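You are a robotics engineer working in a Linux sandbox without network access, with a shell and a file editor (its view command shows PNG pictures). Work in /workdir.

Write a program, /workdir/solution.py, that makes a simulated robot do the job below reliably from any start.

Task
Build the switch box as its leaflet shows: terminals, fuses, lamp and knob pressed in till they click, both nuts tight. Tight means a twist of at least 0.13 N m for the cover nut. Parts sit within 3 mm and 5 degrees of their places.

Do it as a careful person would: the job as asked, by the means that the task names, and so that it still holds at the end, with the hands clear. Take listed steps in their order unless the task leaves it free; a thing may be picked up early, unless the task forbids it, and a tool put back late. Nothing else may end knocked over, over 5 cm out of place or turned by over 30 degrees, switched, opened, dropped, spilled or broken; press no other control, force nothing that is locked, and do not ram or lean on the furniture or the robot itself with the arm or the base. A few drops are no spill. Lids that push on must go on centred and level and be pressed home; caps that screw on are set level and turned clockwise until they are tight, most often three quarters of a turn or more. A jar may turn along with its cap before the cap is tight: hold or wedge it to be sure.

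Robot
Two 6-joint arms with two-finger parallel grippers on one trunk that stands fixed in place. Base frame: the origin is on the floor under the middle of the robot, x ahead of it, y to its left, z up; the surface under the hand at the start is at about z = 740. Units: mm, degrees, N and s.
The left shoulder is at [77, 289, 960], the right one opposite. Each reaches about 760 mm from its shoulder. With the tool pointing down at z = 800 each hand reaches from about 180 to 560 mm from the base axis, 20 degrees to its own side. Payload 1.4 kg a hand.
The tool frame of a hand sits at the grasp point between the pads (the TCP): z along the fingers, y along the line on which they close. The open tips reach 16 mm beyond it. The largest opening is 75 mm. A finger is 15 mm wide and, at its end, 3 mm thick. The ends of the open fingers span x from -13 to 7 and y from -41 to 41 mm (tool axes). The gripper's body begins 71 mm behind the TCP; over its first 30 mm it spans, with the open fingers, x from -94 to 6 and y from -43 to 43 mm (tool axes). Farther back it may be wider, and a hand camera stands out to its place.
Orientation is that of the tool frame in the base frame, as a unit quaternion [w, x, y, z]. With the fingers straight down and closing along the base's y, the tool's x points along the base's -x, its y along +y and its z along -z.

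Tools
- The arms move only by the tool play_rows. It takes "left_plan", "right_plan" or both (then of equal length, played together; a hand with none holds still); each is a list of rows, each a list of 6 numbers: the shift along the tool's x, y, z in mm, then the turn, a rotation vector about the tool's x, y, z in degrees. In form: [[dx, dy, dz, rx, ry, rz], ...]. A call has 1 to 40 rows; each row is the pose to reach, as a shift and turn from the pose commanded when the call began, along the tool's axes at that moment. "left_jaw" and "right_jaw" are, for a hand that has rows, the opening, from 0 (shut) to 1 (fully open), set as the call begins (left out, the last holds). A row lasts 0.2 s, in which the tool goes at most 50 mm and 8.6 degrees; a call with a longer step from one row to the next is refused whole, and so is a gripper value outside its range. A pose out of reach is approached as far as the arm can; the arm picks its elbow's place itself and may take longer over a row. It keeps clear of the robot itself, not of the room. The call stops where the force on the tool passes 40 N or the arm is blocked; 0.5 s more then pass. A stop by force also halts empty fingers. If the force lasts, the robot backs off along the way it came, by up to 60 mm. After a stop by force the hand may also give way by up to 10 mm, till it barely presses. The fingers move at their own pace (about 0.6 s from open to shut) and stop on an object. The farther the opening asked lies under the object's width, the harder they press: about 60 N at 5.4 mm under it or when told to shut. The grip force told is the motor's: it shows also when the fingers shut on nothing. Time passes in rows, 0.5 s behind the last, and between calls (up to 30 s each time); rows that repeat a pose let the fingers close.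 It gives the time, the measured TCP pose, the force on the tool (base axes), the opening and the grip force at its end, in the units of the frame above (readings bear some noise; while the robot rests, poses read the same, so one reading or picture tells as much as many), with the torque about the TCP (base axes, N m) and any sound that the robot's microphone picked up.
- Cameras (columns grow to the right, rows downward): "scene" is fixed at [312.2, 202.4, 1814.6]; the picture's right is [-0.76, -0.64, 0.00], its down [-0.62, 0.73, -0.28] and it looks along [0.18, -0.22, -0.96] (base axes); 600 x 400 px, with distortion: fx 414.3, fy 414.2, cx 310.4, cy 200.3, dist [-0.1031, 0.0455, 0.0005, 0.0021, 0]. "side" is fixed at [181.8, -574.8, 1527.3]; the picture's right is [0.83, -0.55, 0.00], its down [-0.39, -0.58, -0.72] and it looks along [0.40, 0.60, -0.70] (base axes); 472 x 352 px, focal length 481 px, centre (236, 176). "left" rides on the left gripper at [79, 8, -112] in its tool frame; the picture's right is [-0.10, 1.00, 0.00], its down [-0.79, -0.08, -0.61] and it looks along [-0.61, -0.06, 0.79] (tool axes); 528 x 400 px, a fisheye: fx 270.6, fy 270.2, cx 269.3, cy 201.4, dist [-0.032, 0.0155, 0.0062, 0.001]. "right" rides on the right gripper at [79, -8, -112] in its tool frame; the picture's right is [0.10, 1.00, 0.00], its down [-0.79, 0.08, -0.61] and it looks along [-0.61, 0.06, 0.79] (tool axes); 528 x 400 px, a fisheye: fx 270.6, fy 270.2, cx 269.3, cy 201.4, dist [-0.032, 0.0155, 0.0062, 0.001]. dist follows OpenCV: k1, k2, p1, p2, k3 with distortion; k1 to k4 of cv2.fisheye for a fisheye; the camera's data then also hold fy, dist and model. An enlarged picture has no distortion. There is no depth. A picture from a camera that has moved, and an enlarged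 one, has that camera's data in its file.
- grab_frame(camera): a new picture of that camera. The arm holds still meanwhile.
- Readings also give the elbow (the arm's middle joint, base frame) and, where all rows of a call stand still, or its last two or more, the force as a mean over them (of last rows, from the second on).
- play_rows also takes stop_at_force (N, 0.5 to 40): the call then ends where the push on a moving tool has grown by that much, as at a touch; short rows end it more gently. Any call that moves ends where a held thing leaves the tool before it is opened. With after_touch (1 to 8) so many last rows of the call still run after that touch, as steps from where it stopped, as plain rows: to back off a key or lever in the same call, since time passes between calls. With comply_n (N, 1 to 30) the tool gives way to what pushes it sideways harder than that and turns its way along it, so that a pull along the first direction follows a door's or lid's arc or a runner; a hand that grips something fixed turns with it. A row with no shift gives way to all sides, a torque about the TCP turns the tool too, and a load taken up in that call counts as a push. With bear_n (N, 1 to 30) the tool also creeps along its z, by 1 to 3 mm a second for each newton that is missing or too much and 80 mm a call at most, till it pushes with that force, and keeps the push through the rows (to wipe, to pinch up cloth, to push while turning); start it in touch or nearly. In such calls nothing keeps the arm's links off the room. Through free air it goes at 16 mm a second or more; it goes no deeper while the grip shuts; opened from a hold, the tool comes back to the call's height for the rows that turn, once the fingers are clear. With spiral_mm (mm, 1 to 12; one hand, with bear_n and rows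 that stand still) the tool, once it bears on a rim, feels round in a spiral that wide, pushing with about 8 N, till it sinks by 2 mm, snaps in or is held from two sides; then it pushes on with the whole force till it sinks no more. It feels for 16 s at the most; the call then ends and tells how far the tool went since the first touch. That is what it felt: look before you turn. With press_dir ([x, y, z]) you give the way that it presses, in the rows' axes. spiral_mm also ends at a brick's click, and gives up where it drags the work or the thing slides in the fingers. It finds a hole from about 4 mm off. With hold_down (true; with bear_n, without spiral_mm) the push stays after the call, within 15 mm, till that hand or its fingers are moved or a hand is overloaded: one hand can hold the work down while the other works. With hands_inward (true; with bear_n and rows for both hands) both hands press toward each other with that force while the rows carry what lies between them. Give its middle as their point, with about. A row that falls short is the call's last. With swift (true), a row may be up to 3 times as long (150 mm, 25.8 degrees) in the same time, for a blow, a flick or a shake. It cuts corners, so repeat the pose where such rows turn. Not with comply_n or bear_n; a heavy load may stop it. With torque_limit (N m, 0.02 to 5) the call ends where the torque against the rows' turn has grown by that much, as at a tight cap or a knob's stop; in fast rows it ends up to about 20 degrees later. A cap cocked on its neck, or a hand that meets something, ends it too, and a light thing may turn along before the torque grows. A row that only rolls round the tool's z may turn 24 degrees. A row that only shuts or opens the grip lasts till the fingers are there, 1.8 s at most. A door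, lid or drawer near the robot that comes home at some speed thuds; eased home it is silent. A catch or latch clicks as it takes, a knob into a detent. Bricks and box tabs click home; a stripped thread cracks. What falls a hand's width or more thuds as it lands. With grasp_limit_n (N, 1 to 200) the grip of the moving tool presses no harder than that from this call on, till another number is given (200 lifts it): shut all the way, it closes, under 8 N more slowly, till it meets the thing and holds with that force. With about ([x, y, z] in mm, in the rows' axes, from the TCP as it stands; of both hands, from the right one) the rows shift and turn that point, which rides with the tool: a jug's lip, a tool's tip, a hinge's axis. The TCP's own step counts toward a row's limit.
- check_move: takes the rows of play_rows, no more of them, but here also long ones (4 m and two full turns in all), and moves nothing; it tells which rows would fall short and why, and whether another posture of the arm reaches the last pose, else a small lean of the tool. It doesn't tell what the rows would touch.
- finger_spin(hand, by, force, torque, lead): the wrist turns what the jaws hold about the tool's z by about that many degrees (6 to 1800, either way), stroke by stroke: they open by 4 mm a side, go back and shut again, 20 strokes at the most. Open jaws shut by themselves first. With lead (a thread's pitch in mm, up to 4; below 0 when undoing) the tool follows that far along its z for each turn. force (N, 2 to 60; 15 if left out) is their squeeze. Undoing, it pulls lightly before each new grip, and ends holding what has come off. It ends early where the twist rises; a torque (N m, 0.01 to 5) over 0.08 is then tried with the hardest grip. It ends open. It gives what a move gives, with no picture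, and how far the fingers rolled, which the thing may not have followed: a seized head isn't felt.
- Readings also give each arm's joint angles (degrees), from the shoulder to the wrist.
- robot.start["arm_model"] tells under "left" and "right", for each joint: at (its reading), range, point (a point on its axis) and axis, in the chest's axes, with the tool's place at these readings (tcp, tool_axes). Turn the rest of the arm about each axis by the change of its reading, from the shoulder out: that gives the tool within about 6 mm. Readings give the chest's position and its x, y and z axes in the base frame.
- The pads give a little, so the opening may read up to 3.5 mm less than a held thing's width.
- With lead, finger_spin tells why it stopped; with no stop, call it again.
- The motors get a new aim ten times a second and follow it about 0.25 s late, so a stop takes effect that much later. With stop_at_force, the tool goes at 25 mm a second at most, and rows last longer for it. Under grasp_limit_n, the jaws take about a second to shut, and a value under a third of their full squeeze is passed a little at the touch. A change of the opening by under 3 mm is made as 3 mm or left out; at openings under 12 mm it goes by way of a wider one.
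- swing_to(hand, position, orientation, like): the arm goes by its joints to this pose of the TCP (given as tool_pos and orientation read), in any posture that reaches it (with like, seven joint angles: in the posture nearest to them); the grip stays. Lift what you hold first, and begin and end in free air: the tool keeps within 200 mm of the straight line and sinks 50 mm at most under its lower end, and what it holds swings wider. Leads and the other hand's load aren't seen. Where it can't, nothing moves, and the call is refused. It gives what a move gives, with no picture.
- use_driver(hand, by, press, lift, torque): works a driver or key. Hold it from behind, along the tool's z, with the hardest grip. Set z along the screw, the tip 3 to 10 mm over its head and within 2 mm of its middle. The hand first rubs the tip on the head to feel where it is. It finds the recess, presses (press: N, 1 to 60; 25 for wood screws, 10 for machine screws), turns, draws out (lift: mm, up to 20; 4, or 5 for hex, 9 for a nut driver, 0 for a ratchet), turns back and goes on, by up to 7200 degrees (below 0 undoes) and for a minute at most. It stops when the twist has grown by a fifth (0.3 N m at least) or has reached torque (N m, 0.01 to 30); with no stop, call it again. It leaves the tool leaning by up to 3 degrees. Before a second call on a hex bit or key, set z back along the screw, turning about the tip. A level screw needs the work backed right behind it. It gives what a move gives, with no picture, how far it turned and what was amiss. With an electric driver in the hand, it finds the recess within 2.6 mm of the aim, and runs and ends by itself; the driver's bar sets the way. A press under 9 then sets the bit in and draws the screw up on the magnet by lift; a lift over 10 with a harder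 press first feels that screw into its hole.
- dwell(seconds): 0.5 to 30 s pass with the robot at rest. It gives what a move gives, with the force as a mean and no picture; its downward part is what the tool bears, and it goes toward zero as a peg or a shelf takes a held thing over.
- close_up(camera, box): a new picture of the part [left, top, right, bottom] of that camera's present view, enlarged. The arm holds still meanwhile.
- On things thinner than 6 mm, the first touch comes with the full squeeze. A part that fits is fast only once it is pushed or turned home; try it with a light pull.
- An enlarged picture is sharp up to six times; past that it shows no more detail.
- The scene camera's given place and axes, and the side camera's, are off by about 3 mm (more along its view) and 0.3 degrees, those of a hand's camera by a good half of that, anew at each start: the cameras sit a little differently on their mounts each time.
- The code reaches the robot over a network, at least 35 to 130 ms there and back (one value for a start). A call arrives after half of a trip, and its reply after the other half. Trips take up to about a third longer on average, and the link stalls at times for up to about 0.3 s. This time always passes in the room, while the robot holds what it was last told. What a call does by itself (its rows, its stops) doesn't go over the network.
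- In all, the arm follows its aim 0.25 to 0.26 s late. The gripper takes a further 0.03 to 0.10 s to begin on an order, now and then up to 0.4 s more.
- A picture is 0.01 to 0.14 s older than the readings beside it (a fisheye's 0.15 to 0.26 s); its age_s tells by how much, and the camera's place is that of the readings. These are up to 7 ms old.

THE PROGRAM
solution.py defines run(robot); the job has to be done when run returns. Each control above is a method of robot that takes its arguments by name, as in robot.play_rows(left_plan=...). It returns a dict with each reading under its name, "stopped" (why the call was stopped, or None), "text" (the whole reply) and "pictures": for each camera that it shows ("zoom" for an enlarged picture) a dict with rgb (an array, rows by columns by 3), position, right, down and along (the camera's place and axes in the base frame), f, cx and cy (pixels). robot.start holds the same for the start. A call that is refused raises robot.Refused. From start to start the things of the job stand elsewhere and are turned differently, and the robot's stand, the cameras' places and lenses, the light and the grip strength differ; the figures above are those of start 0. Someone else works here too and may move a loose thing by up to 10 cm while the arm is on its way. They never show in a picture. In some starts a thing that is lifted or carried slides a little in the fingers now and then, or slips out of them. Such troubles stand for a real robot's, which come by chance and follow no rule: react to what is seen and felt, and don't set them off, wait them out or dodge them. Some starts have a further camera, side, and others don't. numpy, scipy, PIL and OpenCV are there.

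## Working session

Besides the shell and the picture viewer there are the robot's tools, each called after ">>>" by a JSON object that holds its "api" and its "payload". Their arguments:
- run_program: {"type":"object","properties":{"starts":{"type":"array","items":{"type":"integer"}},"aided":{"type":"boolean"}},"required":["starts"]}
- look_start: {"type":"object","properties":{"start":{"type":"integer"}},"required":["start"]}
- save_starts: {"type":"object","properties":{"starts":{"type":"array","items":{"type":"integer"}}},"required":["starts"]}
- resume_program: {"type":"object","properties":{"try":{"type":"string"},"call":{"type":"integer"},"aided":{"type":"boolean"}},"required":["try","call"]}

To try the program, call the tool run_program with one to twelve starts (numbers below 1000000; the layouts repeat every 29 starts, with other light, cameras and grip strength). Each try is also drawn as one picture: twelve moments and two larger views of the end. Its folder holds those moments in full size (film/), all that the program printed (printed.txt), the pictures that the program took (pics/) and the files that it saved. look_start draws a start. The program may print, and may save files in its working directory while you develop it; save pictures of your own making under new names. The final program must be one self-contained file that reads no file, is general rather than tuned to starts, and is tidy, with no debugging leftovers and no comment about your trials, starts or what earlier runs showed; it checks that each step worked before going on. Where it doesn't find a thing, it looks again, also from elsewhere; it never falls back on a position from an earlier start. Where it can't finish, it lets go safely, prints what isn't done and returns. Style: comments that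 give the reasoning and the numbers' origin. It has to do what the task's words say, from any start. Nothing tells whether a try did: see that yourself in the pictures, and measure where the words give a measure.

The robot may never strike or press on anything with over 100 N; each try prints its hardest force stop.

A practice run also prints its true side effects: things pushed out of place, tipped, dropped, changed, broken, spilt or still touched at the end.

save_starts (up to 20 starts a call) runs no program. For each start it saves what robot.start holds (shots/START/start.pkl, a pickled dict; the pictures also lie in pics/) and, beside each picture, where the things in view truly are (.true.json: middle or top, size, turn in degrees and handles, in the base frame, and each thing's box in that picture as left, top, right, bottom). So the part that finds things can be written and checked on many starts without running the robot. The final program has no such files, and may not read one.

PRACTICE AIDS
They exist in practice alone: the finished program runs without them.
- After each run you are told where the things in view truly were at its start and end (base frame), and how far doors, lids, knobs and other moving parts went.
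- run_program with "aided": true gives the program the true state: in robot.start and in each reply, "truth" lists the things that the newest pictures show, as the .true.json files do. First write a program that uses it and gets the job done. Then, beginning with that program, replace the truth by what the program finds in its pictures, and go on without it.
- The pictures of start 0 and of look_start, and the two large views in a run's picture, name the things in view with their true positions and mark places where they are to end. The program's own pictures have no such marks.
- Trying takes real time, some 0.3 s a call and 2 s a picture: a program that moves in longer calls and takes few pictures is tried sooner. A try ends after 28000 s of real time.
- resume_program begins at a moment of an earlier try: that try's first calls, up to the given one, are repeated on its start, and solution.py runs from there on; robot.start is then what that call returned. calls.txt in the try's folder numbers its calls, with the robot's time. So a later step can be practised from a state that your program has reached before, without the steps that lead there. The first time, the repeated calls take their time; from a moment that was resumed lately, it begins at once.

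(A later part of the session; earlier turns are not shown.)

```bash
cd /workdir; cat lib/models.py; cat lib/head.txt; cat build.py; cat exp/dev.py; cat lib/tracing.py; cat tmp/ov.sh tmp/tr.sh
```

```text
from shapes import *

# ----------------------------------------------------------------------------------------------------
# The things. All sizes were measured in enlarged pictures. The box's frame has its origin on the board
# under the box's middle; the switch is at its -x side and the rail at its +y end.
# ----------------------------------------------------------------------------------------------------

RIM, COVER_TOP, STUD_TOP, SHAFT_TOP = 42.0, 44.5, 58.0, 55.0
RAIL_X, RAIL_TOP, HOLDER_TOP = 15.95, 11.0, 18.0
SLOTS, HOLDERS, STUDS = (16.0, 33.0, 50.0), (-15.9, -45.9), (76.0, -76.0)     # their y
NOTCH_X, NOTCH_Y, NOTCH_FLOOR = -30.0, 90.0, 20.0
SHAFT, LAMP_HOLE = (-36.0, 40.0), (-36.0, -40.0)
BOARD, BOARD_HALF = 12.0, np.array([160.0, 330.0])      # its thickness, and half its size round the box
NESTS, NEST_TOP = [(35.0, -175.0), (35.0, -235.0)], 12.0      # pairs of bars on which a fuse can stand
LAMP_RING, COVER_REST = (35.0, -295.0), (85.0, 225.0)


def box_shape():
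    s = Shape(2.0)
    for m in (1, -1):
        s.block(m * 58.9, m * 56, -91.5, 91.5, 0, RIM, '')
        s.line((m * 58.9, -91.5, RIM), (m * 58.9, 91.5, RIM))
        for z in (4.3, RIM):
            s.line((m * 56, -88.5, z), (m * 56, 88.5, z))
        s.line((-56, m * 88.5, 4.3), (56, m * 88.5, 4.3))
        for z in (1.1, 3.6):        # the base plate
            s.line((-59, m * 91.6, z), (59, m * 91.6, z))
            s.line((m * 59, -91.6, z), (m * 59, 91.6, z))
        for corner, notch in ((-58.9, NOTCH_X - 11), (58.9, NOTCH_X + 11)):
            s.block(corner, notch, m * 91.5, m * 88.5, 0, RIM, '')
            for y, x in ((m * 91.5, corner), (m * 88.5, corner * 56 / 59)):
                s.line((x, y, RIM), (notch, y, RIM), (notch, y, NOTCH_FLOOR), (NOTCH_X, y, NOTCH_FLOOR))
            s.line((corner, m * 91.5, 4), (corner, m * 91.5, RIM))
        s.block(NOTCH_X - 11, NOTCH_X + 11, m * 91.5, m * 88.5, 0, NOTCH_FLOOR, '')
    s.block(-58.9, 58.9, -91.5, 91.5, 0, 4.3, '')
    for y in STUDS:
        s.rod(0, y, 4.85, 4, RIM)
        s.paint('brass')
        s.rod(0, y, 2.85, RIM, STUD_TOP - 1, 's')
        s.circle(0, y, STUD_TOP, 1.9)
    s.rod(*SHAFT, 12.8, 4, 35.85)
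    s.paint('dark')
    s.rod(*SHAFT, 3.0, 36, SHAFT_TOP - 1, 's')
    s.circle(*SHAFT, SHAFT_TOP + 0.2, 1.8)
    for y in HOLDERS:
        s.block(RAIL_X - 22.9, RAIL_X + 22.9, y - 10.85, y + 10.85, 4.6, HOLDER_TOP, 'lh', 2.0)
        for m in (1, -1):
            s.circle(RAIL_X + m * 12, y, HOLDER_TOP, 3.35)
    s.block(RAIL_X - 11, RAIL_X + 11, 4, 61.9, 4, RAIL_TOP, 'h')
    s.paint('brass')
    for y in 7.5 + 17 * np.arange(4):       # the dividers between the terminals' slots
        s.prism([(y - 0.65, RAIL_TOP), (y + 0.65, RAIL_TOP), (y + 0.65, 17), (y, 19.1), (y - 0.65, 17)],
                0, RAIL_X - 11, RAIL_X + 11, '')
        s.paint('dark')
        s.line((RAIL_X - 11, y, 19.1), (RAIL_X + 11, y, 19.1))
        for m in (1, -1):
            s.line(*[(RAIL_X + x, y + m * 0.65, z) for x, z in ((-11, 17), (-11, RAIL_TOP), (11, RAIL_TOP), (11, 17))])
    return s.done()


def fixtures_shape():
    """What stands fixed on the board beside the box."""
    s = Shape(1.5)
    for (x, y), m in itertools.product(NESTS, (1, -1)):
        s.block(x - 21, x + 21, y + m * 4.5, y + m * 11.5, 0, NEST_TOP)
    for a in range(0, 360, 45):
        s.prism([np.add(LAMP_RING, rot(Z * b)[:2, 0] * r) for b, r in ((a, 9), (a, 12.5), (a + 45, 12.5), (a + 45, 9))],
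                2, 0, 11.5, '')
    s.block(*np.add(np.repeat(COVER_REST, 2), (-58, 58, -70, 70)), 0, NEST_TOP, '')
    return s.done()


def ground_shape():
    """The board and the table under it."""
    s = Shape(8.0)
    s.block(*np.c_[-BOARD_HALF, BOARD_HALF].ravel(), -BOARD, 0, 'h')
    s.block(-600, 600, -900, 900, -BOARD - 50, -BOARD, '')
    return s.done()


def surroundings_shape():
    """Room that is left to other things: all behind the board, and a low layer off its ends."""
    s = Shape(8.0)
    x, y = BOARD_HALF
    s.block(x + 35, 600, -900, 900, -BOARD, 300, '')
    for m in (1, -1):
        s.block(-x - 40, 600, m * (y + 60), m * 900, -BOARD, 30, '')
    return s.done()


# A part's frame has its origin in the part's middle and stands as the part does in the finished box.
def terminal_shape():
    s = Shape(1.3)
    s.soft_block((-20, -7, -8), (20, 7, 14), 0.8)
    for m in (1, -1):
        s.prism([(m * 20, -8), (m * 20, -14), (m * 13.4, -14), (m * 11.3, -10.9), (m * 11.3, -8)], 1, -7, 7)
        s.circle(m * 9, 0, 14.2, 3.5)
        s.line(*[(m * 20.1, y, z) for y, z in rectangle(-4, 4, -3, 5) + [(-4, -3)]])
    return s.done()


def fuse_shape():
    s = Shape(1.3)
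    s.soft_block((-20.9, -8.97, -3.9), (20.9, 8.97, 14), 1.5)
    for m in (1, -1):
        s.rod(m * 12, 0, 2.95, -11, -4, 'hs')
        s.paint('brass')
        s.rod(m * 12, 0, 1.3, -14, -11, 'l')
    return s.done()


def grommet_shape():
    s = Shape(1.3)
    s.block(-10.6, 10.6, -2.02, 2.02, -8.7, 12.6, '')
    for m in (1, -1):
        flange = [(m * y, z) for y, z in ((6.55, 12.6), (6.55, -12.6), (3.53, -12.6), (2.02, -9.6), (2.02, 12.6))]
        s.prism(flange, 0, -14.05, 14.05, 'lh')
        for y, z in flange[:3]:
            s.line((-14.05, y, z), (14.05, y, z))
        s.line(*[(m * x, y, 12.6) for x, y in ((14.05, 2.02), (10.6, 2.02), (10.6, -2.02), (14.05, -2.02))])
        s.line((m * 10.6, 2.02, -8.7), (m * 10.6, -2.02, -8.7))
    return s.done()


def nut_shape():
    s = Shape(1.1)
    s.rod(0, 0, 10.72, -2.5, 7.5, ribs=0.18)
    s.rod(0, 0, 7.3, -7.5, -2.5, 'ls')
    s.circle(0, 0, 7.5, 3.15)
    s.circle(0, 0, -7.5, 3.6)
    return s.done()


def knob_shape():
    s = Shape(1.3)
    s.rod(0, 0, 13.72, -8, 3, 'ls', ribs=0.16)
    s.dome(13.1, 3, 7.9, 1.8)
    return s.done()


def lamp_shape():
    s = Shape(1.0)
    s.dome(8.92, 4.1, 16, 4.1)
    s.circle(0, 0, 4.1, 8.92)
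    s.rod(0, 0, 10.9, 0, 2.5, 'ls')
    s.paint('pale')
    s.circle(0, 0, 3.15, 10.48)
    s.rod(0, 0, 7.4, -16, 0, 'ls')
    return s.done()


def cover_shape():
    """The cover's origin is in the middle of its upper face."""
    s = Shape(2.0)
    s.block(-59.95, 59.95, -92.4, 92.4, RIM - COVER_TOP, 0, 'h', 3.0)
    holes = [(0, y, 3.7) for y in STUDS] + [(45, y, 1.6) for y in (7.8, 18.8, 29.8)]
    for x, y, r in holes + [(*SHAFT, 4.1), (*LAMP_HOLE, 7.8)]:
        s.circle(x, y, 0, r)
    for x in (35.9, 41.4):          # a slot
        s.line((x, 62, 0), (x, 74, 0))
    s.block(4, 16, -30, 30, 11, 21.5, '')       # the handle
    s.paint('dark')
    for m in (1, -1):
        s.block(4.6, 15.4, m * 29.1, m * 19.2, 0, 11, 'l')
        s.paint('dark')
    return s.done()


BOX, FIXTURES, GROUND, SURROUNDINGS = box_shape(), fixtures_shape(), ground_shape(), surroundings_shape()

# A finger is a wedge with a flat inner face. Rows: the tool's z, the x of its slanted back, its thickness.
TIP, FINGER_FRONT = 16.0, 6.5
FINGER = np.array([(TIP, -5.5, 2.6), (0, -19, 5.0), (-14, -28, 7.8), (-30, -49, 18), (-50, -94, 26), (-66, -94, 26)])
PAD = 0.4                                      # a finger's face lies this much outside the opening read


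@functools.lru_cache(None)
def gripper_shape(opening):
    """The gripper as its camera sees it, with the fingers' outlines as edges."""
    s = Shape(1.0)
    for m in (1, -1):
        def out(thickness):
            return m * (opening / 2 + PAD + thickness)
        for rows in zip(FINGER[:-1], FINGER[1:]):
            s.hulls.append(np.array([(x, out(y), z) for z, back, thick in rows
                                     for x in (FINGER_FRONT, back) for y in (0, thick)]))
        s.line((-26.3, out(0), -12), (-17.5, out(0), 2), (-5.3, out(0), 15.5), (5.5, out(0), TIP))
        s.line(*[(FINGER_FRONT, out(y), z) for y, z in ((0.3, 15), (1.8, 15), (2.6, 14), (5, 0), (7.8, -14))])
    s.block(-94, FINGER_FRONT, -45, 45, -100, -60, '')
    return s.done()


def gripper_skin():
    """Points all over the shut gripper, and for each the way it goes as the fingers open."""
    points, sides = [], []
    for z in np.r_[np.arange(TIP, -30, -3.0), np.arange(-32, -67, -6.0)]:
        back, thick = (np.interp(-z, -FINGER[:, 0], FINGER[:, k]) for k in (1, 2))
        gap = 3 if z > -30 else 8
        xs = np.linspace(back, FINGER_FRONT, int((FINGER_FRONT - back) / gap) + 2)
        ys = np.linspace(0, thick, int(thick / gap) + 2)
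        for x, y, m in itertools.product(xs, ys, (1, -1)):
            if x in xs[[0, -1]] or y in ys[[0, -1]]:
                points.append((x, m * (y + PAD), z))
                sides.append(m)
    # The body, the motor and wrist behind it, the camera's rod, and the camera on either side of it.
    for box in ((-94, 6.5, -45, 45, -101, -66), (-80, -8, -36, 36, -200, -101),
                (0, 75, -14, 14, -127, -115), (74, 98, -20, 20, -133, -108)):
        grid = [np.linspace(a, b, int((b - a) / 12) + 2) for a, b in zip(box[::2], box[1::2])]
        shell = [p for p in itertools.product(*grid) if any(v in g[[0, -1]] for v, g in zip(p, grid))]
        points += shell
        sides += [0] * len(shell)
    return np.array(points), np.outer(sides, Y / 2)


SKIN, SKIN_OPENING = gripper_skin()
SKIN_HULL = SKIN[ConvexHull(SKIN).vertices]
"""Builds the switch box as its leaflet shows, with two soft arms and their cameras.

The parts are found by their colours and edges in the scene camera's picture. The readings of the arms are
some millimetres and degrees off, so each hand learns where it truly is from pictures of the box. A planner
picks the hand and grasp for each part, and lays the part down to take it anew where one grasp won't do.
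Each part is lined up by sight, pressed or screwed home, and looked at before the next one is fetched.
"""
"""Joins lib/*.py into one file. `build.py` writes the final solution.py; `build.py FILE` writes it there."""
import re,sys
HEAD=open('/workdir/lib/head.txt').read()
out=[]
for m in 'geometry shapes models vision arm things finding hands job'.split():
    L=open(f'/workdir/lib/{m}.py').read().split('\n')
    L=[l for l in L if not re.match(r'\s*(trace\(|checkpoint\(|from tracing|from \w+ import \*|move\.costs)',l)]
    out.append('\n'.join(L).strip('\n'))
s=HEAD+'\n\n\n'.join(out)+'\n'
s=re.sub(r'( +)move = (Move\(.*\))\n +return move\n',r'\1return \2\n',s)
compile(s,'solution','exec')
assert 'trace' not in s and 'devtools' not in s
open(sys.argv[1] if len(sys.argv)>1 else '/workdir/solution.py','w').write(s);print(len(s.split('\n')),'lines')
import sys;sys.path.insert(0,'/workdir/lib')
import job,hands,tracing,numpy as np
from tracing import *
RESUME=None      # (run folder, call)
NUTS=True
HIDE=False
def truth(name):
    t=S['robot'].truth
    if not t: return ''
    t=t if isinstance(t,list) else t['things']
    return [(x['centre'],x['foot_top_z'],x['yaw'],x['tilt']) for x in t if x['name'] in (name,'switch box') and x['centre'][2]>768 and abs(x['centre'][0]-520)<70]
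insp=hands.Hand.inspect
def inspect(self,part,seat,move):
    h=insp(self,part,seat,move);trace('   truth',truth(part.name));return h
hands.Hand.inspect=inspect
if not NUTS:
    fin=job.Job.finish
    def finish(self,seat,move,fast):
        if seat.fastening!='thread': return fin(self,seat,move,fast)
        self.use(move.arm).inspect(move.part,seat,move);move.part.done=True;return True
    job.Job.finish=finish
if HIDE:
    seek=job.Job.seek
    def hidden(self):
        job.Job.seek=seek;old=[p.T for p in self.bench.parts]
        for p in self.bench.parts:
            if p is not self.bench.cover: p.T=None
        seek(self)
        for p,T in zip(self.bench.parts,old): trace('HAND-FOUND',p.name,None if p.T is None else p.T[:3,3],T[:3,3]);p.T=T
    job.Job.seek=hidden
def run(robot):
    if not RESUME: return job.run(Counting(robot))
    j=restore(robot,*RESUME);j.troubles=job.Mishap,job.Blocked,robot.Refused
    n=sum(p.done for p in j.bench.parts);j.steps=j.steps[len(j.steps)-12+n:];j.prepare=lambda:None
    job.Job,J=(lambda robot:j),job.Job
    tracing.checkpoint0=tracing.checkpoint
    def ck(o,tag):
        job.Job=J;p=o.__dict__.pop('prepare',None);tracing.checkpoint(o,tag)
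    job.checkpoint=ck
    job.run(S['robot'])
"""Development only: lines with trace(...) are stripped from the final program."""
import numpy as np,os,time,pickle
np.set_printoptions(precision=2,suppress=True,linewidth=250)
S=dict(n=0,on=False,robot=None,t0=time.time(),pics=True)
def fmt(a):
    if isinstance(a,(float,np.floating)): return f'{a:.2f}'
    return str(a)
def trace(*a,view=None,items=()):
    if not S['on']: return
    tag=''
    if view is not None and S['pics']:
        from devtools import draw,Image
        S['n']+=1;tag=f" #{S['n']}";os.makedirs('dbg',exist_ok=True)
        Image.fromarray(draw(view,items,1.5,1.4)).save(f"dbg/{S['n']:03d}.jpg",quality=88)
        import things
        names={id(getattr(things,k)):k for k in('BOX','FIXTURES')};names.update({id(k.shape):k.name for k in vars(things).values() if type(k).__name__=='Kind'})
        def nm(sh): return names.get(id(sh),'gripper')
        with open(f"dbg/{S['n']:03d}.pkl",'wb') as f: pickle.dump(dict(what=a[0],call=S['robot'].calls if S['robot'] else 0,rgb=view.rgb,f=view.f,centre=view.centre,T=view.T,items=[(nm(i[0]),i[1]) for i in items],screens=[(nm(sh),T,g,sh.high[1] if nm(sh)!='gripper' else 2*(abs(sh.hulls[0][0,1])-.4)) for sh,T,g in view.screens]),f)
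    r=S['robot']
    with open('trace.txt','a') as f: print(f"[{r.calls if r else ''} {time.time()-S['t0']:.0f}s]",*map(fmt,a),tag,file=f)
class Counting:
    def __init__(s,robot): s.r=robot;s.start=robot.start;s.Refused=robot.Refused;s.calls=0;s.time=0;s.truth=robot.start.get('truth');S['robot']=s;S['on']=True
    def __getattr__(s,n):
        f=getattr(s.r,n)
        def g(**k):
            r=f(**k);s.calls+=1;s.last=r
            if r.get('truth'): s.truth=r['truth']
            s.time=r.get('time_s',getattr(s,'time',0))
            return r
        return g

def checkpoint(obj,tag=''):
    """Saves the program's state, so that resume_program can go on from this call."""
    r=S['robot']
    if not S['on'] or r is None: return
    os.makedirs('ckpt',exist_ok=True)
    class P(pickle.Pickler):
        def persistent_id(s,o):
            if o is r: return 'robot'
            if o is r.Refused: return 'refused'
            if type(o).__name__=='Kind': return 'kind:'+o.name
            if isinstance(o,dict) and 'pictures' in o and 'text' in o: return 'reply'
    with open(f'ckpt/{r.calls:04d}.pkl','wb') as f: P(f).dump((obj,S['n']))
    trace('CKPT',r.calls,tag,'t=',getattr(r,'time',0))
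def restore(robot,name,call):
    import things
    r=Counting(robot);r.calls=call
    class U(pickle.Unpickler):
        def persistent_load(s,i):
            if i=='robot': return r
            if i=='refused': return robot.Refused
            if i=='reply': return robot.start
            return getattr(things,i[5:].upper())
    obj,S['n']=U(open(f'/workdir/runs/{name}/ckpt/{call:04d}.pkl','rb')).load()
    return obj
grep -e PLAN -e TROUBLE -e INSPECT -e SURVEY -e CKPT -e HAND-F -e tighten /workdir/runs/$1*/trace.txt | cut -c1-${2:-230}
awk -F'[][ ]' -v a=$2 -v b=$3 '$2>=a && $2<=b' /workdir/runs/$1*/trace.txt | grep -v -e ' cand ' -e '] found ' -e '  lead' | sed 's/; the commanded pose.*//; s/  */ /g; s/\[ /[/g' | cut -c1-${4:-210}
```

```bash
cd /workdir; tmp/ov.sh 035 200; echo; tmp/tr.sh 035 716 800 190
```

```text
[25 40s] SURVEY missing ['cover nut']  #1
[51 115s] SURVEY missing ['cover nut']  #14
[53 120s] SURVEY missing ['cover nut']  #15
[57 132s] SURVEY missing []  #16
[57 132s] CKPT 57 green terminal t= 107.00 
[57 138s] PLAN green terminal 3.53 ['r w40 d4.0 BD0>BD0 (0.0,0.0)@-129,-211,7', 'r w40 d1.5 BD35>CD55 (0.0,0.0)@-130,-51,14', 'l w40 d10.0 CD0>BD0 (0.0,0.0)'] 
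[116 299s] INSPECT green terminal [ 0.01  0.17  0.62 -0.54  0.03 -0.29] 0.70 
[116 299s] CKPT 116 blue terminal t= 240.10 
[116 306s] PLAN blue terminal 3.77 ['l w40 d4.0 BD5>BD5 (0.0,0.0)@-130,270,7', 'l w40 d1.5 BD35>CD55 (0.0,0.0)@-30,290,14', 'l w40 d4.0 CD0>BD0 (0.0,0.1)'] 
[174 464s] INSPECT blue terminal [ 0.01  0.03  0.52 -0.89 -0.09  0.63] 0.62 
[174 464s] CKPT 174 grey terminal t= 380.80 
[174 465s] PLAN grey terminal 3.08 ['r w40 d1.5 CD45>BD45 (0.2,0.0)@-128,-209,14', 'l w40 d1.5 CD25>CD25 (0.0,0.4)'] 
[218 568s] INSPECT grey terminal [-0.03  0.09  0.49 -0.43 -0.27 -0.07] 0.58 
[218 568s] CKPT 218 fuse carrier t= 476.10 
[218 569s] PLAN fuse carrier 3.32 ['r w18 d4.0 CD30>CD30 (0.0,0.0)@-128,-209,9', 'r w42 d1.5 BD35>CD55 (0.0,0.9)'] 
[222 581s] TROUBLE fuse carrier the fuse carrier is not where it was 
[242 613s] SURVEY missing ['cover nut']  #49
[245 629s] SURVEY missing ['cover nut']  #50
[247 633s] SURVEY missing ['cover nut']  #51
[249 637s] SURVEY missing ['cover nut']  #52
[253 647s] SURVEY missing []  #53
[253 647s] PLAN fuse carrier 3.27 ['r w42 d4.0 CD10>CD10 (0.0,0.0)@-129,-210,9', 'r w42 d1.5 BD35>CD55 (0.0,0.9)'] 
[277 707s] TROUBLE fuse carrier the fuse carrier has slid too far in the fingers 
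[303 759s] SURVEY missing ['cover nut']  #58
[306 775s] SURVEY missing ['cover nut']  #59
[308 779s] SURVEY missing ['cover nut']  #60
[310 783s] SURVEY missing ['cover nut']  #61
[314 792s] SURVEY missing []  #62
[314 793s] PLAN fuse carrier 2.69 ['r w42 d1.5 BD35>CD55 (0.0,0.9)'] 
[325 822s] TROUBLE fuse carrier the fuse carrier has slid too far in the fingers 
[351 879s] SURVEY missing ['cover nut']  #65
[354 895s] SURVEY missing ['cover nut']  #66
[356 899s] SURVEY missing ['cover nut']  #67
[358 903s] SURVEY missing ['cover nut']  #68
[362 913s] SURVEY missing []  #69
[362 914s] PLAN fuse carrier 3.00 ['r w42 d1.5 CD45>BD45 (0.0,0.1)@36,-236,16', 'r w18 d1.5 CD50>CD50 (0.1,0.2)'] 
[420 1077s] INSPECT fuse carrier [-0.11 -0.05 -0.35 -0.51 -1.04 -0.17] 0.61 
[420 1077s] CKPT 420 fuse carrier t= 882.30 
[420 1078s] PLAN fuse carrier 4.42 ['r w18 d1.5 CD35>CD35 (0.0,0.0)@-129,-49,9', 'r w42 d1.5 CD50>BD40 (0.0,0.1)@37,-234,16', 'r w18 d1.5 CD45>CD45 (0.1,0.4)'] 
[546 1428s] INSPECT fuse carrier [ 0.08 -0.18  0.04  0.91 -1.02 -0.09] 0.69 
[546 1428s] CKPT 546 cable grommet t= 1064.00 
[546 1428s] PLAN cable grommet 1.03 ['l w13 d10.0 CD15>CD15 (0.0,0.0)'] 
[576 1494s] INSPECT cable grommet [-0.15 -0.48 -0.32 -0.34  0.15 -0.12] 0.83 
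[576 1494s] CKPT 576 cable grommet t= 1117.40 
[576 1494s] PLAN cable grommet 1.04 ['l w13 d10.0 CD20>CD20 (0.0,0.0)'] 
[598 1544s] INSPECT cable grommet [-0.16 -0.22 -0.67 -0.1   0.05  0.2 ] 0.81 
[598 1544s] CKPT 598 cover panel t= 1151.80 
[598 1544s] PLAN cover panel 1.08 ['l w60 d10.0 CD25>CD25 (0.0,0.1)'] 
[624 1596s] INSPECT cover panel [-0.77 -0.26 -0.65 -0.03  0.16 -0.12] 0.96 
[624 1596s] CKPT 624 cover nut t= 1189.50 
[624 1597s] PLAN cover nut 1.09 ['l w21 d4.0 CD10>CD10 (0.0,0.0)'] 
[645 1652s] INSPECT cover nut [ 0.02  0.09  6.04 -0.03 -0.09  0.  ] 0.58 
[709 1964s] tighten stop stopped in row 27 (left hand): the torque grew by the amount asked; the commanded pose is now the measured one [ 0.12 -0.18 -0.14] [-0.9  0.   4.5] 60.00 [ -0.22   0.16   0.78
[716 1974s] INSPECT cover nut [ 0.03  0.19  0.21 -0.02  0.1   0.  ] 0.58 
[716 1974s] CKPT 716 cover nut t= 1392.70 
[716 1975s] PLAN cover nut 2.80 ['l w21 d7.0 BD0>BD0 (0.0,0.0)@-128,272,11', 'l w21 d1.5 BD35>CD55 (0.0,0.5)'] 
[752 2077s] INSPECT cover nut [ 0.23 -0.06  6.43  0.14  0.07  0.  ] 0.71 
[778 2221s] TROUBLE cover nut stopped in row 13 (left hand): the held thing left the tool; the commanded pose is now the measured one 
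[801 2247s] SURVEY missing []  #153
[805 2255s] INSPECT cover nut [ 0.3  -0.12  4.58  0.13  0.06  0.  ] 0.81 
[816 2304s] TROUBLE cover nut stopped in row 15 (left hand): the held thing left the tool; the commanded pose is now the measured one 
[839 2328s] SURVEY missing []  #157
[843 2336s] INSPECT cover nut [ 0.25 -0.12  4.33  0.18  0.07  0.  ] 0.82 
[861 2421s] TROUBLE cover nut stopped in row 11 (left hand): the held thing left the tool; the commanded pose is now the measured one 
[884 2447s] SURVEY missing []  #161
[888 2455s] INSPECT cover nut [ 0.32 -0.16  3.75  0.21  0.07  0.  ] 0.80 
[923 2641s] tighten free [-0.15 -0.11  0.02] [-3.3  1.  12.9] 59.70 [ 5.58  0.24  8.03  0.76 -1.47 84.33] [] 
[928 2668s] tighten free [-0.13 -0.16  0.05] [-4.7  2.7 14.9] 60.20 [ 6.04 -1.07  8.14  0.63 -1.6  84.38] [] 
[933 2697s] tighten free [-0.09 -0.11  0.04] [-3.8  1.5 14. ] 59.50 [ 5.67 -0.85  8.07  0.66 -1.52 84.71] [] 
[941 2732s] tighten free [-0.21 -0.12  0.04] [-4.   2.4 12.9] 60.00 [ 5.66  1.23  8.85  0.99 -1.7  84.2 ] [] 
[946 2745s] INSPECT cover nut [ 0.18 -0.06  1.1   0.28  0.04  0.  ] 0.72 
[962 2814s] tighten free [-0.07 -0.1   0.04] [-2.6  1.2 14.4] 60.00 [ 5.51  0.59  8.36  0.7  -1.55 84.51] [] 
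[967 2846s] tighten stop stopped in row 22 (left hand): the torque grew by the amount asked; the commanded pose is now the measured one [ 0.02 -0.16 -0.04] [-1.5  1.1  2. ] 60.30 [ 3.7   4.58  2.23  0
[974 2858s] INSPECT cover nut [ 0.32  0.02  0.33  0.25 -0.02 -0.  ] 0.75 
[974 2858s] CKPT 974 fluted knob t= 1851.10 
[974 2861s] PLAN fluted knob 1.14 ['l w27 d4.0 BD10>BD10 (0.0,0.0)'] 
[1001 2928s] INSPECT fluted knob [-0.05  0.17  0.36  0.09  0.23  0.  ] 0.67 
[1001 2928s] CKPT 1001 pilot lamp t= 1896.40 
[1001 2928s] PLAN pilot lamp 1.27 ['r w18 d1.5 CD30>CD30 (0.0,0.1)'] 
[1028 2996s] INSPECT pilot lamp [ 0.27 -0.22 -0.99  0.65  0.27 -0.  ] 0.62 

[716 1974s] refit cover nut 129 0.58 0.42 [527.84 193.94 804.21] [-0.17 0.08 0.21] [-0.1 0.01 0. ] [18.3 18.3 18.53 18.51 -18.38 14.9 14.85 14.86] #141
[716 1974s] INSPECT cover nut [0.03 0.19 0.21 -0.02 0.1 0. ] 0.58 
[716 1974s] truth 
[716 1974s] CKPT 716 cover nut t= 1392.70 
[716 1975s] PLAN cover nut 2.80 ['l w21 d7.0 BD0>BD0 (0.0,0.0)@-128,272,11', 'l w21 d1.5 BD35>CD55 (0.0,0.5)'] 
[717 1979s] play l 22 [17.91 34.38 97.78 44.19 2.41 -103.8 ] [0.49 -1.49 0.6 -0.38 0.59 -0.39] [4.1 0.7 -0.5] 35.80 
[718 1980s] refit cover nut 152 0.70 0.49 [452.27 464.85 751.73] [0.01 -0.05 1.01] [-0.03 -0. -1.12] [31.58 31.58 31.56 31.55 -11.43 5.82 -11.58 -8.44] #142
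[719 1982s] play l 8 [18.05 37.61 100.18 38.58 2.38 -104.81] [0.39 1.13 0.55 -0.31 0.51 -0.57] [0.8 -0.4 1.1] 35.80 
[719 1982s] settle 0 [-0.25 -0.09 -0.28 -0. 0.11 -0.12] 
[720 1984s] play l 10 [18.15 40.8 101.72 34.12 2.42 -104.8 ] [0.3 1.32 0.21 -0.21 0.44 -0.59] [0.7 -0.3 1.3] 35.80 
[720 1984s] settle 0 [0.64 -0.19 0.07 0.02 -0.01 -0.14] 
[720 1984s] at grasp [1.35 -0.36 0.13 0.04 -0.02 -0.35] 
[721 1985s] play l 1 [18.15 40.82 101.74 34.13 2.42 -104.79] [0.3 1.29 0.18 -0.22 0.45 -0.59] [-1.1 -0.7 3. ] 20.20 
[721 1985s] shut 20.20 60.40 
[722 1989s] play l 11 [18.12 34.5 98.03 44.53 2.41 -104.79] [0.33 -1.91 -0.5 0.14 0.46 -0.4 ] [0.1 -0.2 -3. ] 20.20 
[723 2000s] play l 35 [21.29 24.15 111.48 40.82 2.59 44.4 ] [1.42 -5.42 5.77 -1.7 0.39 57.29] [3.9 1.6 -1.4] 20.20 
[724 2005s] play l 17 [22.34 19.98 116.86 39.48 2.62 101.5 ] [0.37 -1.25 0.39 -0.37 0.36 0.19] [4.1 1.3 -1.2] 20.20 
[725 2006s] grip cover nut 20.20 93 0.57 0.36 [-0.45 -0.03 1.18 -0. 0.39 0.33] #143
[726 2010s] play l 12 [22.08 27.17 120.76 27.88 2.99 101.9 ] [-0.28 1.09 0.41 -0.33 0.41 0.43] [0.1 0.3 1.7] 20.20 
[726 2010s] settle 0 [0.16 -0.34 -0.11 -0.04 0.01 0.02] 
[727 2014s] play l 5 [22.18 28.18 120.79 27.9 2.99 101.8 ] [-0.06 1.51 -0.22 0.09 -0.09 -0.05] [-3.4 -2.3 4. ] 20.20 
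[727 2014s] laid [1.25 -1.35 0.41 -0. -0.13 0.2 ] [-3.4 -2.3 4. ] 
[728 2017s] play l 2 [22.25 28.02 120.72 28.01 2.98 101.8 ] [-0.03 -0.03 -0.13 -0.01 -0.08 -0.15] [-1.2 -0.1 0. ] 20.20 
[729 2018s] play l 1 [22.18 28.03 120.71 28. 2.99 101.8 ] [0.05 -0.03 -0.12 0. -0.1 -0.16] [-0.6 -0.8 0.3] 35.20 
[730 2020s] play l 11 [22.21 19.78 116.79 40. 2.9 101.8 ] [0.02 -1.11 -1. 0.36 -0.01 -0.16] [-0.2 -1. -2.2] 35.20 
[731 2025s] play l 31 [-0.19 39.79 96.8 58.1 25.51 -19.1 ] [-5.74 6.02 -5.87 4.45 5.35 -26.38] [-3.8 1.1 0.3] 35.20 
[732 2027s] play l 11 [-5.47 44.5 91.91 61.81 29.81 -45. ] [-0.46 1.31 -0.98 0.75 1.04 -0.49] [-4.4 1.5 0.2] 35.20 
[733 2028s] refit cover nut 135 0.90 1.97 [396.87 391.25 764.28] [-1.07 0.36 1.58] [0.54 0.31 0.14] [29.17 29.18 13.46 14.57 1.04 3.59 1.46 1.72] #144
[734 2030s] play l 9 [-5.83 49.65 92.61 57.28 30.47 -44.9 ] [-0.46 1.16 0.37 -0.57 0.85 0.28] [0.5 0.4 1.7] 35.20 
[734 2030s] settle 0 [0.84 -0.01 0.07 0.17 -0.25 -0.02] 
[735 2032s] play l 8 [-5.91 52.24 92.92 54.2 30.48 -44.9 ] [-0.39 1.25 0.24 -0.34 0.85 0.3 ] [1.1 0.5 1.1] 35.20 
[735 2032s] settle 0 [0.44 0.18 0.3 0.14 -0.12 0.02] 
[735 2032s] at grasp [1.28 0.31 0.61 0.35 -0.31 0.05] 
[736 2034s] play l 1 [-5.93 52.31 92.92 54.21 30.59 -44.9 ] [-0.37 1.18 0.24 -0.35 0.75 0.3 ] [-1.2 0.7 3.6] 20.20 
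[736 2034s] shut 20.20 59.80 
[737 2038s] play l 11 [-5.93 44.92 91.71 62.4 30.58 -44.9 ] [-0.36 -1.5 -0.72 0.77 0.56 0.09] [0.5 0.5 -3.1] 20.20 
[738 2047s] play l 28 [-36.9 27.29 111.67 -14.52 23.6 20.1 ] [-0.31 0.88 0.82 -1. -0.63 0.42] [1. -0.9 1.2] 20.20 
[739 2048s] grip cover nut 20.20 101 0.80 0.55 [1.59 0.04 0.67 -0.25 -0.26 0.34] #145
[740 2049s] learn left 1 174 0.87 9.19 [-0.99 1.11 -1.33 0.1 0.03 0.06] #146
[740 2049s] box [-0.83 -1.32 -0. 0. -0. 0.21] 
[741 2053s] play l 9 [-36.58 32.31 114.22 -22.39 22.61 20.4 ] [0.31 0.99 0.71 -1.01 -0.28 0.5 ] [-1.4 -0.2 2.3] 20.20 
[742 2054s] learn left 1 229 0.77 9.13 [-0.24 -0.32 1.1 -0.02 -0.17 0.03] #147
[742 2054s] box [-0.9 -1.44 -0. 0. -0. 0.22] 
[743 2055s] grip cover nut 20.20 100 0.84 0.09 [-0.36 -0.06 0.66 -0.01 -0.16 0.03] #148
[743 2055s] settle 0 [1.42 4.97 0.65 -0.31 -0.32 0.28] 
[744 2057s] play l 3 [-36.57 32.22 114.19 -22.31 23.2 20.6 ] [0.03 -0.07 -0.15 0.02 1. 0.33] [-0.6 -0.7 -0.1] 20.20 
[744 2057s] settle 1 [0.75 3.13 0.45 -0.35 -0.22 0.14] 
[745 2058s] play l 3 [-36.63 32.24 114.12 -22.19 23.79 20.7 ] [0.09 -0.18 -0.11 -0.01 0.64 0.35] [-0.8 0.2 -0.2] 20.20 
[745 2058s] settle 2 [-0.47 0.24 0.32 -0.54 -0.08 -0.04] 
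[746 2062s] play l 5 [-36.71 33.3 114.18 -22.61 23.8 20.7 ] [0.12 1.31 -0.24 0.52 -0.07 -0.14] [-0.7 1.6 1.7] 20.20 
[746 2062s] landed [0. -0. -0.] [0.19 -0.43 -8.81 -0.77 -0.25 -0.14] [-0.7 1.6 1.7] [-36.71 33.3 114.18 -22.61 23.8 20.7 ] 
[747 2066s] play l 4 [-36.64 33.98 114.59 -23.6 23.39 20.9 ] [0.14 3.66 1.69 3.43 -1.15 -0.26] [-2.9 1.3 11.6] 20.20 
[747 2066s] press 5 [1.4 -0.15 -3.26 -0.55 -0.43 -0.07] [-2.9 1.3 11.6] [] 
[748 2071s] play l 3 [-36.73 33.65 114.47 -23.51 23.7 20.8 ] [0.12 0.16 -0.05 0.02 -0.36 -0.04] [-3.2 2. 2.9] 20.20 
[749 2072s] play l 1 [-36.74 33.66 114.49 -23.6 23.72 20.79] [0.14 0.16 -0.07 0.11 -0.39 -0.03] [0.3 -0.2 0.3] 35.20 
[750 2075s] play l 11 [-36.67 25.99 111.12 -12.69 23.71 20.8 ] [0.07 -1.47 -0.84 0.6 -0.38 -0.03] [0.7 -0.3 -2.9] 35.20 
[751 2076s] learn left 3 142 0.86 2.23 [-0.21 -0.48 0.59 0.02 -0.07 -0.26] #149
[751 2076s] box [-1.21 -1.91 -0. -0. 0. -0.05] 
[752 2077s] refit cover nut 154 0.71 5.28 [527.55 41.68 810.43] [0.1 0.22 6.43] [-0.05 0.15 0. ] [-11.5 36.91 36.91 36.91 31.9 31.91 31.89 31.86] #150
[752 2077s] INSPECT cover nut [0.23 -0.06 6.43 0.14 0.07 0. ] 0.71 
[752 2077s] truth 
[753 2080s] play l 16 [-44.16 45.65 72.47 41.2 55.32 73.4 ] [-0.31 1.17 -1.22 0.77 0.75 0.36] [-3.7 6.4 -0.1] 30.20 
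[754 2081s] learn left 1 233 0.87 1.83 [-0.18 0.48 -0.35 -0.08 -0.04 0.06] #151
[754 2081s] box [-1.25 -1.77 -0. -0. 0. -0.01] 
[755 2083s] play l 10 [-44.29 48.69 76.29 34.4 55.3 73.5 ] [-0.4 1.35 0.58 -0.78 0.69 0.27] [0.2 0. 2. ] 30.20 
[755 2083s] settle 0 [0.48 -0.63 -0.38 -0.05 -0.14 0.01] 
[756 2084s] play l 8 [-44.3 49.81 77.52 31.51 55.3 73.5 ] [-0.34 1.51 0.37 -0.28 0.67 0.26] [-0.1 0. 3.2] 30.20 
[757 2093s] play l 15 [-23.5 34.44 113.89 -22.71 -22.91 -14.4 ] [0.09 3.05 0.31 5.32 0.5 -0.32] [-3.8 1.5 6.2] 21.00 
[757 2093s] stroke 1 5.93 [2.24 -0.74 3.3 -0.26 -0.52 0.06] [-0.07 -0.02 0.02] [-3.8 1.5 6.2] 21.00 14.40 
[758 2100s] play l 12 [-44.48 50.24 76.88 33.17 54.99 73.81] [0.17 1.04 -0.44 -0.98 0.84 -0.09] [-3.8 5.3 1.5] 30.00 
[758 2100s] back [3.55 -0.16 -0.05 -0.29 -0.97 0.13] [1.42 -0.06 -0.02] 
[758 2100s] settle 0 [1.78 -0.08 -0.02 -0.1 -0.32 0.02] 
[759 2101s] play l 3 [-44.23 50.13 76.77 32.97 54.88 73.71] [0.52 -0.05 -0.06 -0.99 -0.9 -0.04] [-2.9 3.3 -0.1] 30.00 
[759 2101s] settle 1 [1.54 0.48 -0.52 -0.03 -0.27 0.03] 
[760 2101s] play l 3 [-43.81 50.09 76.8 32.91 54.7 73.7 ] [0.49 -0.12 -0.19 -0.79 -1.07 -0.13] [-2.2 0.4 0.1] 30.00 
[760 2101s] settle 2 [0.84 -0.6 -0.49 -0. -0.28 -0.01] 
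[761 2110s] play l 15 [-23.19 34.57 113.79 -22. -23.2 -14.6 ] [0.14 2.83 0.43 4.64 0.66 -0.15] [-3.6 1. 5.6] 20.80 
[761 2110s] stroke 2 5.69 [3.27 -3.43 5.42 -0.47 -1.15 0.08] [-0.08 -0.11 0.02] [-3.6 1. 5.6] 20.80 13.80 
[762 2117s] play l 12 [-44.18 49.92 77.74 32.73 55.01 73.49] [0.04 1.57 -1.62 -0.55 0.82 0.01] [-2.7 4. 1. ] 30.80 
[762 2117s] back [3.97 -4.42 0.78 -0.58 -1.18 -0. ] [3.01 -1.83 0.29] 
[762 2117s] settle 0 [1.9 -2.13 0.39 -0.19 -0.39 -0. ] 
[763 2118s] play l 3 [-44.13 49.81 77.74 31.33 54.79 73.39] [0.05 -0.03 -0.16 -0.44 -0.7 -0.05] [1.6 -1.4 0. ] 30.80 
[763 2118s] settle 1 [0.21 -0.31 -0.28 0.13 -0.09 0.01] 
[764 2126s] play l 15 [-23.39 34.5 114.3 -22.4 -23. -14.4 ] [-0.01 3.01 -0.07 4.98 0.49 -0.34] [-2.5 2.5 5.6] 20.50 
[764 2126s] stroke 3 5.44 [5.51 -3.01 6.56 -0.51 -1.26 0. ] [-0.09 -0.06 0.08] [-2.5 2.5 5.6] 20.50 10.90 
[765 2133s] play l 12 [-44.02 50.62 76.11 33.4 55.19 73.4 ] [-0.1 1.44 -1.01 -0.71 0.67 0.12] [-3.9 3.7 0.2] 30.50 
[765 2133s] back [-0.31 -2.89 -1.22 -0.6 -0.93 -0.15] [2.88 -2.99 -0.19] 
[765 2133s] settle 0 [-0.03 -1.57 -0.61 -0.2 -0.31 -0.02] 
[766 2134s] play l 3 [-43.96 50.47 76.21 33.21 54.72 73.6 ] [0.04 0.02 -0.27 0.29 -0.94 0.74] [-0.1 -0.6 0.2] 30.50 
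[766 2134s] settle 1 [0.01 -0.99 -0.48 -0.06 -0.31 -0.02] 
[767 2143s] play l 15 [-23.43 34.63 114.05 -22.48 -22.61 -14.5 ] [0.05 2.92 0.18 5.03 0.04 -0.23] [-3.4 1.8 5.1] 20.80 
[767 2143s] stroke 4 5.20 [3.38 -3.1 5.98 -0.7 -0.91 -0.2 ] [-0.12 -0.08 0.05] [-3.4 1.8 5.1] 20.80 11.70 
[768 2150s] play l 12 [-44.08 50.8 75.81 33.51 55.41 73.8 ] [-0.14 1.55 -1.06 -0.61 0.49 -0.1 ] [-3.5 3.2 1.2] 30.80 
[768 2150s] back [-1.12 -2.14 -1.72 -0.48 -0.59 -0.39] [2.43 -3.84 -0.88] 
[769 2158s] play l 15 [-23.43 34.89 113.6 -22.4 -23.01 -14.4 ] [-0.02 2.8 0.61 4.93 0.62 -0.33] [-4.9 1.2 6.7] 21.00 
[769 2158s] stroke 5 4.95 [2.47 -1.3 5.33 -0.38 -0.98 0.05] [-0.07 -0.06 0.06] [-4.9 1.2 6.7] 21.00 12.30 
[770 2165s] play l 12 [-44.22 51.09 75.32 33.92 55.4 74.1 ] [-0.09 1.48 -0.73 -0.93 0.51 -0.24] [-2.4 3.3 0.8] 30.00 
[770 2165s] back [-0.88 -0.49 -1.54 -0.41 -0.61 -0.41] [2.08 -4.04 -1.5 ] 
[771 2166s] learn left 3 223 0.80 1.03 [-0.62 0.31 -0.02 0. -0.09 0.53] #152
[771 2166s] box [-1.82 -1.49 0. 0. -0. 0.51] 
[772 2175s] play l 15 [-23.59 34.62 114.29 -23.3 -22.29 -13.9 ] [0.07 3.06 0.19 5.43 0.31 -0.37] [-2.8 0.8 5.9] 20.80 
[772 2175s] stroke 6 4.71 [2.85 -1.51 4.76 -0.38 -0.68 -0.11] [-0.07 -0.06 0.04] [-2.8 0.8 5.9] 20.80 12.50 
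[773 2182s] play l 12 [-44.1 51.35 75.46 34.19 55.41 74.5 ] [-0.25 1.68 -1.5 -0.29 0.67 0.19] [-3.6 4. 1.2] 30.80 
[773 2182s] back [0.25 -2.65 1.22 -0.6 -0.93 -0.27] [2.18 -5. -1.01] 
[774 2192s] play l 15 [-23.6 34.93 114.2 -23.2 -22.2 -14.1 ] [0.07 2.82 0.26 5.35 0.25 -0.2 ] [-3.1 1.5 6.1] 21.00 
[774 2192s] stroke 7 4.46 [3.14 -2.03 7. -0.65 -0.82 -0.06] [-0.07 -0.06 0.03] [-3.1 1.5 6.1] 21.00 12.10 
[775 2198s] play l 12 [-44.24 52.11 74.11 35.1 55.69 74.8 ] [-0.18 1.12 -0.55 -0.88 0.42 0.03] [-4.2 5. 1.3] 30.00 
[775 2198s] back [-1.06 -0.62 1.08 -0.82 -0.84 -0.37] [1.76 -5. -0.58] 
[776 2207s] play l 15 [-23.55 34.97 114.1 -23.2 -22.29 -14.5 ] [0.01 2.8 0.4 5.3 0.34 0.2 ] [-3.1 1.6 5.5] 20.80 
[776 2207s] stroke 8 4.22 [2.31 -2.21 6.44 -0.77 -0.53 0.2 ] [-0.06 -0.04 0.06] [-3.1 1.6 5.5] 20.80 13.60 
[777 2214s] play l 12 [-44.37 51.78 74.72 35.03 55.52 74.89] [-0.09 1.35 -1.03 -0.77 0.57 -0.01] [-4.6 5. 0.5] 30.80 
[777 2214s] back [1.31 -0.73 1.26 -0.78 -1.05 -0.26] [2.28 -5. -0.07] 
[778 2221s] play l 15 [-26.4 33.18 117.47 -25.31 -12.7 -5.9 ] [2.86 4.62 -2.98 7.37 -9.25 -8.41] [0.5 1.7 4.2] 0.00 stopped in row 13 (left hand): the held thing left the tool
[778 2221s] TROUBLE cover nut stopped in row 13 (left hand): the held thing left the tool
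[779 2225s] play l 3 [-27.09 33.09 118.02 -26.09 -9.9 -2.8 ] [0.81 1.82 0.62 6.03 -2.25 -3.34] [1.1 1.6 7.6] 0.00 
[780 2230s] play l 11 [-27.7 26.21 117.97 -11.72 -6.4 -0.1 ] [1.04 -0.98 -2.4 2.64 -3.68 -3.2 ] [-0.3 1.1 -2.4] 0.00 
[782 2235s] play l 27 [50.02 -15.01 99.09 80.9 0.01 -0.3 ] [0.41 -0.79 -0.96 0.44 0.55 0.34] [1.5 -1. -2.8] 0.00 
```

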